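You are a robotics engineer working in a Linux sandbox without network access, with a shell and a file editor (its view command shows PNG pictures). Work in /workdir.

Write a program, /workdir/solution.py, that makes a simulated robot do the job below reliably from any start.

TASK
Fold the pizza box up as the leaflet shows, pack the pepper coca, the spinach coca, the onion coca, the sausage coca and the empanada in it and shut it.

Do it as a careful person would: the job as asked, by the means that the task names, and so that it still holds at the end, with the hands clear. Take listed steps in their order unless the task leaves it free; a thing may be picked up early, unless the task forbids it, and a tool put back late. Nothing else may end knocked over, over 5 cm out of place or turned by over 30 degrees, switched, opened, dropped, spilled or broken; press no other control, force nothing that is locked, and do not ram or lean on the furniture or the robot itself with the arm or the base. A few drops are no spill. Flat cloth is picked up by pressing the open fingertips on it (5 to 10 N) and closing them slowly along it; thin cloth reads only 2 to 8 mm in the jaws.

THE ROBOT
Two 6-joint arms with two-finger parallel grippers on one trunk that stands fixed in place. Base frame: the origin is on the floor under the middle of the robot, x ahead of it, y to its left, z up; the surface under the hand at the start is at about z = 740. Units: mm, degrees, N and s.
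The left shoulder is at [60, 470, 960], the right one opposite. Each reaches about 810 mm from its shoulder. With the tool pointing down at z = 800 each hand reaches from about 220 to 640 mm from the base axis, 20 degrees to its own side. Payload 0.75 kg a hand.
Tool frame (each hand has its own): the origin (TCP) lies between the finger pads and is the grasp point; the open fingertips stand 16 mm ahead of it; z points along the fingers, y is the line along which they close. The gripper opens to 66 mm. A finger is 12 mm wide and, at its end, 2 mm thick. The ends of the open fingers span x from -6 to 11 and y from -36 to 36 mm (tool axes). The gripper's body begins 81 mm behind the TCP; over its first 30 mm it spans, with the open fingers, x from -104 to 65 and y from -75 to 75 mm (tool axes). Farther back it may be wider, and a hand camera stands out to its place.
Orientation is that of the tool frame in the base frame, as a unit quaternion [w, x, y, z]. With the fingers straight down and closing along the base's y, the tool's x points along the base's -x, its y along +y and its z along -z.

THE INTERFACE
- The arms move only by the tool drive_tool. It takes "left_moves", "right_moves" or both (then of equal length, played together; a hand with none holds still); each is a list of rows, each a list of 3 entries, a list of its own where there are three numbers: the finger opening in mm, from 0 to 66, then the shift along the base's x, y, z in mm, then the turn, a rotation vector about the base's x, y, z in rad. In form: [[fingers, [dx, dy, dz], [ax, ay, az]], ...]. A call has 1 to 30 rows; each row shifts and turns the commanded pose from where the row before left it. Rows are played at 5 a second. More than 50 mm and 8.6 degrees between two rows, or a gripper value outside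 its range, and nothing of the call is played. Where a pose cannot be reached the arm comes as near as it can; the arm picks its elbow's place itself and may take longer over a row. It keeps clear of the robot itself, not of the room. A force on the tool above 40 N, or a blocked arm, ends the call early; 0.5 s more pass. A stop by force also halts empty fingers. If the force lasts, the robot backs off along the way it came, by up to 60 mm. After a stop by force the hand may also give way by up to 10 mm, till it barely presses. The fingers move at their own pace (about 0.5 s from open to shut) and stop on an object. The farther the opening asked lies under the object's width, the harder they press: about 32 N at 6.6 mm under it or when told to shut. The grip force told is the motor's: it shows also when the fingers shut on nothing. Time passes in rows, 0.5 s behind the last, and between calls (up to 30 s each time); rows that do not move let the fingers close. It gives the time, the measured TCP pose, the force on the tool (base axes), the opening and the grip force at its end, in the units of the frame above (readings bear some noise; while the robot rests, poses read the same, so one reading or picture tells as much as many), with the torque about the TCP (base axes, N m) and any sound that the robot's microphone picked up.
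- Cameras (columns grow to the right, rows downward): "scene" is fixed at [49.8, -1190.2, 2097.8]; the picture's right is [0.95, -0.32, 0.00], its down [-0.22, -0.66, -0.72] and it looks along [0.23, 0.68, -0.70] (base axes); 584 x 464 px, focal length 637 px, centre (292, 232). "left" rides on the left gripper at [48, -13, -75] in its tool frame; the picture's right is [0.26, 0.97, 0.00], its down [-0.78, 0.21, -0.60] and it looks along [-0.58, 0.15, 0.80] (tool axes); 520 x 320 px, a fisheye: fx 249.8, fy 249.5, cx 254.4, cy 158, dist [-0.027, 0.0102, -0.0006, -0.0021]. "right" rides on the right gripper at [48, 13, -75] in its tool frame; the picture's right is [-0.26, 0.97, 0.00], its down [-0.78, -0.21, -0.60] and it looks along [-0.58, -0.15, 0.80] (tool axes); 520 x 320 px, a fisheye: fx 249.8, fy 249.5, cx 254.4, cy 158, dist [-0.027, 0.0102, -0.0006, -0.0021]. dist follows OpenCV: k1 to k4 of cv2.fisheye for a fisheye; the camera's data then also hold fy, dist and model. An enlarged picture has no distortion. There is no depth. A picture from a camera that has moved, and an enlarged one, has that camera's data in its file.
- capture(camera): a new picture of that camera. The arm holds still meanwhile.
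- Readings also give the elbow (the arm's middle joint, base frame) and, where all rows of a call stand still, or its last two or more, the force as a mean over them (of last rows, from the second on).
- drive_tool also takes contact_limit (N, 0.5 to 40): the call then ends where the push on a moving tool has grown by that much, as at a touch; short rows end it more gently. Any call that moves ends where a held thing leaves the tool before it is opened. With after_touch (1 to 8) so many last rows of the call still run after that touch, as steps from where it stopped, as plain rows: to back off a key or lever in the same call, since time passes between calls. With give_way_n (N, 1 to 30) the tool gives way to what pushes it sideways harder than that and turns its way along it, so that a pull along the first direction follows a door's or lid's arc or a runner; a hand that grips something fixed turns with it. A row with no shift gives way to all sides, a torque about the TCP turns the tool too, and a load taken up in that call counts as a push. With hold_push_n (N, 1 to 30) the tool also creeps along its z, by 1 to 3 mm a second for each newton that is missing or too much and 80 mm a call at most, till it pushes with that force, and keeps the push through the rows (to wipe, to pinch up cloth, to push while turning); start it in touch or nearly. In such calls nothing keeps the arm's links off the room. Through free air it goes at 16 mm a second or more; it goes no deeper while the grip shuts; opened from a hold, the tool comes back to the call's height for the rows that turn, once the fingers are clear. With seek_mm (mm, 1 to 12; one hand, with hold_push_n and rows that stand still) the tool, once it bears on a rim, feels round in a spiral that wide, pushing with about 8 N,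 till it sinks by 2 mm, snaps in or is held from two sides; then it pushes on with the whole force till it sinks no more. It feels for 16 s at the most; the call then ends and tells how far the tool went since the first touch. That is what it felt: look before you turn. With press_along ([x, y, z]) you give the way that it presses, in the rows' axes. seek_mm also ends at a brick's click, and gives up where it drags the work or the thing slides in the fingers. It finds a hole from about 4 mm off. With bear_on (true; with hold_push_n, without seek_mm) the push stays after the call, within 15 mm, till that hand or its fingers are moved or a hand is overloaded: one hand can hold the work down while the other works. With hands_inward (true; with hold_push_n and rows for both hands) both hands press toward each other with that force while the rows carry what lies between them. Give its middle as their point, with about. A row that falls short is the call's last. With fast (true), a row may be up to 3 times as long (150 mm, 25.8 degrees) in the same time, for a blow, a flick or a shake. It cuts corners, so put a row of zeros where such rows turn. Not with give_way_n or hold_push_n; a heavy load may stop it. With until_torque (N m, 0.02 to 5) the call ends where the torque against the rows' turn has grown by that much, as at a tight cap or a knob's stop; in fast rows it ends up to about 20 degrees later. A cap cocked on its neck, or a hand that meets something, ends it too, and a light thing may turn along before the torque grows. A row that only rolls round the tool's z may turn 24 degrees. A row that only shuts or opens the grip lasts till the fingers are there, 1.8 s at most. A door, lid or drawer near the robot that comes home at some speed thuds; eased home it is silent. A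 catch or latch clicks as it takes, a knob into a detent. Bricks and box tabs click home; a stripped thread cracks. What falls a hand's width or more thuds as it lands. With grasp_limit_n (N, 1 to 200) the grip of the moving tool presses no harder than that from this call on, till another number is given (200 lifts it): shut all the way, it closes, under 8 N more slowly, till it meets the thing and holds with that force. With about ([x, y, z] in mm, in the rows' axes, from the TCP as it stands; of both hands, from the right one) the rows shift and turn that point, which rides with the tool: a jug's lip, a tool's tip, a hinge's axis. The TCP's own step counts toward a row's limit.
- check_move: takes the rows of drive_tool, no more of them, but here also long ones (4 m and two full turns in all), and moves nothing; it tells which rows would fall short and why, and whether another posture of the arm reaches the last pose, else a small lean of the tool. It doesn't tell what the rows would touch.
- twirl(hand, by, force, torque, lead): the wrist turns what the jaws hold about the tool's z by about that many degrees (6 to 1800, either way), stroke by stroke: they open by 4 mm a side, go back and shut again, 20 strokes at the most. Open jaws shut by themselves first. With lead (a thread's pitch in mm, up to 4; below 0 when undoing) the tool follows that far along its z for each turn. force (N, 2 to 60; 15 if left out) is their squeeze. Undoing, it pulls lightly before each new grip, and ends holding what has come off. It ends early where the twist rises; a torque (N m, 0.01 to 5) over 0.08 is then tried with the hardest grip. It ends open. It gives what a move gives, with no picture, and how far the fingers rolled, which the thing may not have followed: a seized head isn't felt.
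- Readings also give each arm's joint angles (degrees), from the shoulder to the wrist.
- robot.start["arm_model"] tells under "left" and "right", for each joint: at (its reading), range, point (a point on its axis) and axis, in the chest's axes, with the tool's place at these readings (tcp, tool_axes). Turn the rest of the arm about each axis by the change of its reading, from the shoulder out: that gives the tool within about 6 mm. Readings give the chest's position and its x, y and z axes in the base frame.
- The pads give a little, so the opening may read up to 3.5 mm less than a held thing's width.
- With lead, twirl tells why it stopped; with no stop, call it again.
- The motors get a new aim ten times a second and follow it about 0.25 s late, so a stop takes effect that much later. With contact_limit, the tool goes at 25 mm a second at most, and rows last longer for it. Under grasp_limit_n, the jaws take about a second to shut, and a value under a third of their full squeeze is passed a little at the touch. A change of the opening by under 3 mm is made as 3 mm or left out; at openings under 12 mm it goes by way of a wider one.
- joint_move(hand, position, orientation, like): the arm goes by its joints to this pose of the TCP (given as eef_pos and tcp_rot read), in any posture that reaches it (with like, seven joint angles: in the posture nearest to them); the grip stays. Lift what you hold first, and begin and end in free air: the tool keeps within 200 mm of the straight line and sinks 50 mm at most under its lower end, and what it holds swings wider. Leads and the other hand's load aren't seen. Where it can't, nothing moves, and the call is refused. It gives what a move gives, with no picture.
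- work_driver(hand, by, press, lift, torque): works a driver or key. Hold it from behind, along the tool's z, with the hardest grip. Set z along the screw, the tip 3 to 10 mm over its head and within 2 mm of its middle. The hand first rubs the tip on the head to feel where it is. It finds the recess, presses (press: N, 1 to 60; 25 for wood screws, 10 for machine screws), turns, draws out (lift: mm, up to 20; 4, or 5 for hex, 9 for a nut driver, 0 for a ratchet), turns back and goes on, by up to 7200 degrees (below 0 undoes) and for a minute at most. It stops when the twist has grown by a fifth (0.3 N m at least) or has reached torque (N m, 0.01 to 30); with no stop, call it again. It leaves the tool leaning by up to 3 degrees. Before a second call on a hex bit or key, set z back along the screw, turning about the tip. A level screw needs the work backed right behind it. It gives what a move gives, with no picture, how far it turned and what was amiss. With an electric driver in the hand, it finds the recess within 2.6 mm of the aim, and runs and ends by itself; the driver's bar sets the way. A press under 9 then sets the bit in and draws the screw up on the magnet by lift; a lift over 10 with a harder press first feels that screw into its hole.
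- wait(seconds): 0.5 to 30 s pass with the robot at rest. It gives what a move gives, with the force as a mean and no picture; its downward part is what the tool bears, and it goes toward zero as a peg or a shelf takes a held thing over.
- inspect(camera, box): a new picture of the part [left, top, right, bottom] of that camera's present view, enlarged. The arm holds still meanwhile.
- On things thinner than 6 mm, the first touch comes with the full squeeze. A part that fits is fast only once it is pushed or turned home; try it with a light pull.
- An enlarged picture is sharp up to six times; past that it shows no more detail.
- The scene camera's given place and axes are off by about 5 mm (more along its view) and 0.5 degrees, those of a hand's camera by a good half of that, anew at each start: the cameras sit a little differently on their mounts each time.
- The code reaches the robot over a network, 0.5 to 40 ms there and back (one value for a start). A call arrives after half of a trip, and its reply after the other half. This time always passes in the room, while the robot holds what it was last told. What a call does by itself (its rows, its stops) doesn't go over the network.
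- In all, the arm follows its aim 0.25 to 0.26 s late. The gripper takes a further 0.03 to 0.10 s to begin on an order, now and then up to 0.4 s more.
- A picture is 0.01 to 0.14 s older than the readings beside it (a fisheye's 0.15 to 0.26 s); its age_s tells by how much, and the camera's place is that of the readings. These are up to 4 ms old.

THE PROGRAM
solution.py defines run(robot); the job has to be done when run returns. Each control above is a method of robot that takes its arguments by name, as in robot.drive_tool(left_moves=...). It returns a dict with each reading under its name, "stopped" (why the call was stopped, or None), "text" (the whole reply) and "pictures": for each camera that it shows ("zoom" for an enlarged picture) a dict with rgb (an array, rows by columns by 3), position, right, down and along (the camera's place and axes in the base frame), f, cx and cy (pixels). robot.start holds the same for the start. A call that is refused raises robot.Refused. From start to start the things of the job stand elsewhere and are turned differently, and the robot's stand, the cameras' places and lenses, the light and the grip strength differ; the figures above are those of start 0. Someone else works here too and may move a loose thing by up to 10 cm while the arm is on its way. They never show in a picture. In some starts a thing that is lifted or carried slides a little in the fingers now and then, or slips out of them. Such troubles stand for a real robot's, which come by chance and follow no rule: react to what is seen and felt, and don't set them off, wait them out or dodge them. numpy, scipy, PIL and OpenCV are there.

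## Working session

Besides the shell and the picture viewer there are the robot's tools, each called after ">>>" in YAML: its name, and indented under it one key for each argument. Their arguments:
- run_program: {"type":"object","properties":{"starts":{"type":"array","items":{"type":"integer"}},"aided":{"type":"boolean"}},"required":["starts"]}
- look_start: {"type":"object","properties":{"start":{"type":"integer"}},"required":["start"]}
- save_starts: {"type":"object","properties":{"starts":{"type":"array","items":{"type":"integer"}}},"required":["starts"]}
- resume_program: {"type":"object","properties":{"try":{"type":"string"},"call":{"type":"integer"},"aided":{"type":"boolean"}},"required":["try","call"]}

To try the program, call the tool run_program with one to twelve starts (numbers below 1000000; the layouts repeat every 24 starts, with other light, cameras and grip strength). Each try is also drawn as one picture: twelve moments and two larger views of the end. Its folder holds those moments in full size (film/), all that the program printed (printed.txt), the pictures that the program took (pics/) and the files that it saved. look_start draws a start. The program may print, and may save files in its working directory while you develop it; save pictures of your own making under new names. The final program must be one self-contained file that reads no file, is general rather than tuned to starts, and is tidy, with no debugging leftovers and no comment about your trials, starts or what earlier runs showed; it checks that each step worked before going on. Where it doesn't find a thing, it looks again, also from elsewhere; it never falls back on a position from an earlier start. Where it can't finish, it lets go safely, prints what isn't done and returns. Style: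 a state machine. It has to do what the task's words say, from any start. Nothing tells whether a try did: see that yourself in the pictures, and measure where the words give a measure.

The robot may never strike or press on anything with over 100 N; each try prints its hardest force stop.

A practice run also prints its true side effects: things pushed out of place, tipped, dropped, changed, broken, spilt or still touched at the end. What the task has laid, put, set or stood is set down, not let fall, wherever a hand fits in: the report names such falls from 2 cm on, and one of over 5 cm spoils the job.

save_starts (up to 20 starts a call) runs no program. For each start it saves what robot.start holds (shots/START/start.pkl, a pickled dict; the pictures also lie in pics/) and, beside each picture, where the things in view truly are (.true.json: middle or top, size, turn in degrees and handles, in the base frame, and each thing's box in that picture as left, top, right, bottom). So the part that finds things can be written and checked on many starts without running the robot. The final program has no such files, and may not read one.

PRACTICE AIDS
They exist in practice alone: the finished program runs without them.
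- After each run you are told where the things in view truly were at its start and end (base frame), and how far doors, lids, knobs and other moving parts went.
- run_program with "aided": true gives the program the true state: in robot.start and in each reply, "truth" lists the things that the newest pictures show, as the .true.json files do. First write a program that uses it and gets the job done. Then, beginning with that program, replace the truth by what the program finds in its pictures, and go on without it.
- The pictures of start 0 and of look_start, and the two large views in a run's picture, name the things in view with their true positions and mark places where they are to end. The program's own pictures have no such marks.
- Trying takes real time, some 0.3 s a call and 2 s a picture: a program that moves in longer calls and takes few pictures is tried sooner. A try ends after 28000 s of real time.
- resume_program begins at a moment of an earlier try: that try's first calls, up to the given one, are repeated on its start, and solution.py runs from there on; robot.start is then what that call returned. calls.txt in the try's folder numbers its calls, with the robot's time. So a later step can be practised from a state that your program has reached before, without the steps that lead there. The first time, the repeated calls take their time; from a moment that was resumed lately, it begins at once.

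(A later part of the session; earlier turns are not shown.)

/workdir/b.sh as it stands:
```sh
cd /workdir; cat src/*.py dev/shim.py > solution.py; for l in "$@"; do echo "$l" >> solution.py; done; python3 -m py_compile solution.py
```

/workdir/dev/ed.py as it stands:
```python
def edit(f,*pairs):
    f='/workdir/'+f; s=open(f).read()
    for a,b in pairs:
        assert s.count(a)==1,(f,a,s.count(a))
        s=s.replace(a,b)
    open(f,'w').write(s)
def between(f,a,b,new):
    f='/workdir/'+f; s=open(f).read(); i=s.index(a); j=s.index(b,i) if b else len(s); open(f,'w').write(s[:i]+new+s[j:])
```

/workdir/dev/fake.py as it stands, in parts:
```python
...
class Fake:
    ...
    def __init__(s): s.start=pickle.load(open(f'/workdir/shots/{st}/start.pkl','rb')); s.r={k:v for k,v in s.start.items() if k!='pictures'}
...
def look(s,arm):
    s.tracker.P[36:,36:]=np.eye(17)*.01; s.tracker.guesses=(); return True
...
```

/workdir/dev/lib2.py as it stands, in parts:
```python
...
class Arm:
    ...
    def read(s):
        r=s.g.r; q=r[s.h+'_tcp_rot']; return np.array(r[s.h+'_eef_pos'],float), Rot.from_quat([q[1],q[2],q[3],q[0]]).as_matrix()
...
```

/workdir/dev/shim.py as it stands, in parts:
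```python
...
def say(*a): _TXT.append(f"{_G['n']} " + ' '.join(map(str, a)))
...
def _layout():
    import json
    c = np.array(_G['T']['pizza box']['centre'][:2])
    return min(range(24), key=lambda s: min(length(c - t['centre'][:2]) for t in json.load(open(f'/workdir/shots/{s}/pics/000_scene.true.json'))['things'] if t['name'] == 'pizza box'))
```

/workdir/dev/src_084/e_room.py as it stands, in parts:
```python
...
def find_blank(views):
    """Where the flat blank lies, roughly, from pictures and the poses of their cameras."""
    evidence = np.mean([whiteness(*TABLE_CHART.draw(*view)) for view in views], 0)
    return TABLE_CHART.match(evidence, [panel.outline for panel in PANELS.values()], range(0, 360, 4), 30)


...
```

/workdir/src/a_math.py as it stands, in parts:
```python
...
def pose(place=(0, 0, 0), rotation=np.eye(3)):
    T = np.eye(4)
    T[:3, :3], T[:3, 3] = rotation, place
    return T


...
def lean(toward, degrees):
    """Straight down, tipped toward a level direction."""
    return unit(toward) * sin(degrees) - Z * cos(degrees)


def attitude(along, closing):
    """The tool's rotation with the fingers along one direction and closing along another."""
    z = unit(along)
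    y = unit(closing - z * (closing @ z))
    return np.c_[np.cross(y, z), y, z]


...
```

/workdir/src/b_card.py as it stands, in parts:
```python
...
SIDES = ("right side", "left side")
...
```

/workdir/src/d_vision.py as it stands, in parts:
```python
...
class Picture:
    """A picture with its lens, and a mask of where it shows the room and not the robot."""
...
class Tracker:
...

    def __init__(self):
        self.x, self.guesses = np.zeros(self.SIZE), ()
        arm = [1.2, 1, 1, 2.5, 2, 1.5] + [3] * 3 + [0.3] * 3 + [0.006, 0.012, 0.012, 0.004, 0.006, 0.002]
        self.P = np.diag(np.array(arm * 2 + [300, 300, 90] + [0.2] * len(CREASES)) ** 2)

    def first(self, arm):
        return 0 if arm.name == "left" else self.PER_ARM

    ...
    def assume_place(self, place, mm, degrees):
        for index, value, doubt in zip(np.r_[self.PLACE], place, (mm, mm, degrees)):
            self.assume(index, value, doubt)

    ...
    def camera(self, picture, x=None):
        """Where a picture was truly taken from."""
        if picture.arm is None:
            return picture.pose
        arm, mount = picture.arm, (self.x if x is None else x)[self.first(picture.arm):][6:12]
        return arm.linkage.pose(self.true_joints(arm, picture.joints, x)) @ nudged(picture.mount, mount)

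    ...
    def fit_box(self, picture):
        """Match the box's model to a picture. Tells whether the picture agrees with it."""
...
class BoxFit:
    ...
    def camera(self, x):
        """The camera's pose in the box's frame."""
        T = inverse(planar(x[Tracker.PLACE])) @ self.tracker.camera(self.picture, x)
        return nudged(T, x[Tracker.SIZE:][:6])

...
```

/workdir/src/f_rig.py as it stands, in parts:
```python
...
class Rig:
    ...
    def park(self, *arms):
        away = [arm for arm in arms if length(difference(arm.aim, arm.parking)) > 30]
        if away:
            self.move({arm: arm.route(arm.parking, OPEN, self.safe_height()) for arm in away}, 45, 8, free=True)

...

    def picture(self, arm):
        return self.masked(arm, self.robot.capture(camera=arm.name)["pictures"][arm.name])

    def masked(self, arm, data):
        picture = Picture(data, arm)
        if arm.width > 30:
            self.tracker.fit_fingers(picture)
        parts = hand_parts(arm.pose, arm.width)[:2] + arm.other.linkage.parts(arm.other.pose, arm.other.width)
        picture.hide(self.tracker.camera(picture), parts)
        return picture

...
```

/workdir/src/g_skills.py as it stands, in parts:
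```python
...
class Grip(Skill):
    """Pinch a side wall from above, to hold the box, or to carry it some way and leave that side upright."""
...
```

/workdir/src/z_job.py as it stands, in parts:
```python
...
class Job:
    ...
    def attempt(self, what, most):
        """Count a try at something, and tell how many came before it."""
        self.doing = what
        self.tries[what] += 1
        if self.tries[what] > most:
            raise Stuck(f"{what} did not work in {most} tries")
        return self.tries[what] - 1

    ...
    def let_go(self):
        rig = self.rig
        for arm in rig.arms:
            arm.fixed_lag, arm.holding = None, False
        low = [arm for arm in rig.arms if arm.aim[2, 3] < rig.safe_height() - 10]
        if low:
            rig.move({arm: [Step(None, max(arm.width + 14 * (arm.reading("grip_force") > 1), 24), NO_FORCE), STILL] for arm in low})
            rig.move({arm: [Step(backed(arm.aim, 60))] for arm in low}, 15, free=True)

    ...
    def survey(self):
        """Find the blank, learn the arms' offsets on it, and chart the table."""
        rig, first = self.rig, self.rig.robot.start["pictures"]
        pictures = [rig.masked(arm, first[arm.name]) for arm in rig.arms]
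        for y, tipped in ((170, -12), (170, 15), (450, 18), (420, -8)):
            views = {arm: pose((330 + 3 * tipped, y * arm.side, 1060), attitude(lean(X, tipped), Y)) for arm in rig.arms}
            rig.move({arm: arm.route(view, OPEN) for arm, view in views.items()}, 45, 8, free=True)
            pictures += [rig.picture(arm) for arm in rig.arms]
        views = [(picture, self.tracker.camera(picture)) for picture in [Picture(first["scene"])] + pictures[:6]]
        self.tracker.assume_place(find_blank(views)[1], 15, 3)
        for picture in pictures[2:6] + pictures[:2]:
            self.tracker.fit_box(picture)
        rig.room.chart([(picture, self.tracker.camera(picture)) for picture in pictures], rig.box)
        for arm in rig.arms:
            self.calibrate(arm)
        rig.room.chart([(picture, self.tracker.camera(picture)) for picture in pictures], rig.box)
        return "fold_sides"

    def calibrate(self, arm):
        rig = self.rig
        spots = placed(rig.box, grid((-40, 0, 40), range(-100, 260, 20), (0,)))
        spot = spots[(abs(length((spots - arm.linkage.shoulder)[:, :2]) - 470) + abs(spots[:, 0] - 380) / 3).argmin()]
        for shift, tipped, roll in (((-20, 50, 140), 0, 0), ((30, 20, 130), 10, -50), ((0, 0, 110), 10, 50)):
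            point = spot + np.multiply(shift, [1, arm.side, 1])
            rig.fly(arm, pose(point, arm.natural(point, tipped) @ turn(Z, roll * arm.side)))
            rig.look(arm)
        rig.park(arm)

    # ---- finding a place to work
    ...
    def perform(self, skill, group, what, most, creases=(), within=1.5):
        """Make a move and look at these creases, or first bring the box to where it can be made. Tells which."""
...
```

```bash
cd /workdir && cat > /tmp/e5.py <<'EOF'
exec(open('/workdir/dev/ed.py').read())
edit('src/d_vision.py',("""    def __init__(self):
        self.x, self.guesses = np.zeros(self.SIZE), ()
""","""    def __init__(self):
        self.forget()

    def forget(self):
        self.x, self.guesses = np.zeros(self.SIZE), ()
"""))
edit('src/z_job.py',("""        rig, first = self.rig, self.rig.robot.start["pictures"]
        pictures = [rig.masked(arm, first[arm.name]) for arm in rig.arms]
        for y, tipped in ((170, -12), (170, 15), (450, 18), (420, -8)):
            views = {arm: pose((330 + 3 * tipped, y * arm.side, 1060), attitude(lean(X, tipped), Y)) for arm in rig.arms}
""","""        rig, aside = self.rig, 40 * self.attempt("finding the blank", 3)
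        self.tracker.forget()
        pictures = [rig.picture(arm) for arm in rig.arms]
        for y, tipped in ((170 + aside, -12), (170 + aside, 15), (450, 18), (420, -8)):
            views = {arm: pose((330 + 3 * tipped, y * arm.side, 1060), attitude(lean(X, tipped), Y)) for arm in rig.arms}
"""),
("""        views = [(picture, self.tracker.camera(picture)) for picture in [Picture(first["scene"])] + pictures[:6]]
        self.tracker.assume_place(find_blank(views)[1], 15, 3)
        for picture in pictures[2:6] + pictures[:2]:
            self.tracker.fit_box(picture)
""","""        scene = Picture(rig.robot.capture(camera="scene")["pictures"]["scene"])
        self.tracker.assume_place(find_blank([(view, self.tracker.camera(view)) for view in [scene] + pictures[:6]])[1], 15, 3)
        if sum(self.tracker.fit_box(picture) for picture in pictures[2:6] + pictures[:2]) < 3:
            return "survey"
"""),
("""        for arm in rig.arms:
            self.calibrate(arm)
        rig.room""","""        if not all(self.calibrate(arm) for arm in rig.arms):
            return "survey"
        rig.room"""),
("""    def calibrate(self, arm):
        rig = self.rig
""","""    def calibrate(self, arm):
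        \"\"\"Look at the blank in several postures. Tells whether it was found where it was expected.\"\"\"
        rig, found = self.rig, 0
"""),
("""            rig.look(arm)
        rig.park(arm)
""","""            found += rig.look(arm)
        rig.park(arm)
        return found >= 2
"""))
between('src/f_rig.py','    def picture(self, arm):','        if arm.width > 30:','''    def picture(self, arm):
        picture = Picture(self.robot.capture(camera=arm.name)["pictures"][arm.name], arm)
''')
EOF
python3 /tmp/e5.py; grep -n "masked" -r src dev/*.py | head; sh b.sh; (for s in 2 6 7 9 10 11; do python3 dev/fake.py $s; done) > /tmp/f1.txt 2>&1 & (for s in 13 15 17 20 22 23; do python3 dev/fake.py $s; done) > /tmp/f2.txt 2>&1; wait; cat /tmp/f1.txt /tmp/f2.txt | cut -c1-420; grep -c "NOFIT.*survey" runs/08[34]*/say.txt | grep -v ":0"
```

```text
2 survey(450,30,180) sides(390,60,158) wings(410,60,172) wings(420,80,180) wings(420,100,180) pack(400,20,172) 0 pep:180/0/0/2.6 0 spi:180/0/0/1.7 0 oni:0/0/-8/1.1 0 sau:0/0/0/1.9 0 emp:0/0/-16/0.4 336 end 20:52 real 16s cpu 16s sim 607s
6 survey(412,163,148) sides(400,120,150) ears(410,120,158) ears(400,200,150) front(410,140,172) wings(410,120,180) pack(390,20,180) 0 pep:270/0/8/0.4 0 spi:0/0/0/2.3 0 oni:0/0/0/3.8 0 sau:0/0/0/1.8 0 emp:0/0/0/3.0 355 end 20:52 real 17s cpu 17s sim 659s
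7 survey(412,125,153) sides(360,60,158) ears(390,40,158) wings(410,60,172) wings(440,100,172) wings(440,120,172) pack(420,80,188) 0 pep:0/0/0/1.5 0 spi:180/0/0/4.0 0 oni:180/0/0/3.7 pack(380,-20,195) 0 sau:0/0/32/0.9 0 emp:0/0/8/1.2 338 STUCK checking the tray did not work in 20 tries 339 end 20:52 real 20s cpu 20s sim 602s
9 survey(377,83,153) ears(390,100,158) ears(350,60,158) wings(410,120,172) pack(350,40,180) 0 pep:0/0/0/4.0 0 spi:0/0/0/3.6 0 oni:0/0/0/3.4 0 sau:0/0/0/2.9 0 emp:0/0/0/2.1 332 end 20:52 real 12s cpu 13s sim 600s
10 survey(420,111,172) ears(400,180,150) front(420,140,172) pack(330,60,180) 0 pep:0/0/0/2.8 0 spi:0/0/0/3.9 0 oni:0/0/0/2.6 0 sau:0/0/0/3.6 0 emp:0/0/0/3.4 327 end 20:53 real 12s cpu 13s sim 592s
11 survey(391,106,-160) ears(390,200,-202) front(390,160,-180) wings(400,160,-180) pack(360,40,-180) 0 pep:0/0/8/0.9 0 spi:0/0/0/1.4 0 oni:0/0/0/2.2 0 sau:270/270/8/1.2 0 emp:0/180/0/2.6 334 end 20:53 real 16s cpu 16s sim 575s
13 survey(423,181,160) sides(400,80,158) ears(400,-200,210) front(410,20,172) wings(440,100,165) wings(420,100,172) pack(370,20,195) 0 pep:180/180/0/3.5 0 spi:180/0/0/4.0 0 oni:0/0/0/2.8 0 sau:0/0/0/2.5 0 emp:180/180/0/3.6 355 end 20:52 real 19s cpu 19s sim 672s
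15 survey(403,53,164) ears(400,20,158) wings(440,20,165) wings(440,120,165) wings(430,120,172) pack(340,40,180) 0 pep:0/0/0/3.8 0 spi:0/0/0/2.6 0 oni:0/0/0/1.1 0 sau:270/90/8/0.8 0 emp:0/0/0/2.4 347 end 20:52 real 21s cpu 21s sim 636s
17 survey(361,121,-178) sides(380,100,-195) ears(360,60,-202) wings(410,60,-188) wings(400,80,-180) wings(390,120,-180) pack(350,40,-172) 0 pep:0/0/0/3.6 0 spi:0/0/0/3.5 0 oni:0/0/0/2.6 0 sau:0/0/0/2.8 0 emp:0/0/0/3.8 351 end 20:52 real 15s cpu 16s sim 643s
20 survey(333,103,-165) sides(350,140,-202) ears(400,200,-202) front(410,140,-188) wings(410,180,-188) pack(370,20,-165) 0 pep:0/0/0/1.0 0 spi:0/0/0/1.8 0 oni:0/0/0/2.5 0 sau:0/0/0/2.2 0 emp:180/180/0/1.2 334 end 20:52 real 16s cpu 16s sim 596s
22 survey(345,-8,156) ears(360,40,158) ears(350,-60,202) front(370,20,180) wings(390,80,180) wings(360,120,188) pack(370,20,188) 0 pep:180/0/0/0.9 0 spi:0/0/0/3.0 0 oni:0/0/0/3.7 0 sau:0/0/0/3.3 0 emp:0/0/0/2.6 350 end 20:53 real 15s cpu 15s sim 608s
23 survey(289,52,-168) sides(360,60,-202) ears(390,40,-202) wings(440,160,-195) pack(380,40,-188) 0 pep:0/0/0/3.5 0 spi:0/0/0/2.6 0 oni:0/0/0/1.9 0 sau:0/180/0/2.4 0 emp:0/0/0/1.2 330 end 20:53 real 14s cpu 14s sim 616s
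```

```bash
cd /workdir && cat > dev/patch_prov.py <<'EOF'
def PATCH(job):
    st = _layout(); say('layout', st)
    if st in (9, 15, 20):
        old = job.fold_front
        def ff():
            if not job.tries['provoked']:
                job.tries['provoked'] = 1
                Grip.UPRIGHT = 84
                try:
                    for name in SIDES:
                        while not job.perform(Grip(job.rig, (40, 0, 60), sides=[name]), 'front', f"standing the {name} upright", 9, [name]): pass
                finally: Grip.UPRIGHT = 92.5
                return 'fold_front'
            return old()
        job.fold_front = ff
EOF
sh b.sh "$(cat dev/patch_prov.py)"; rm -rf dev/src_085; cp -r src dev/src_085; df -h /workdir | tail -1
```

```text
/dev/vda        252G  9.0G   73G  12% /
```

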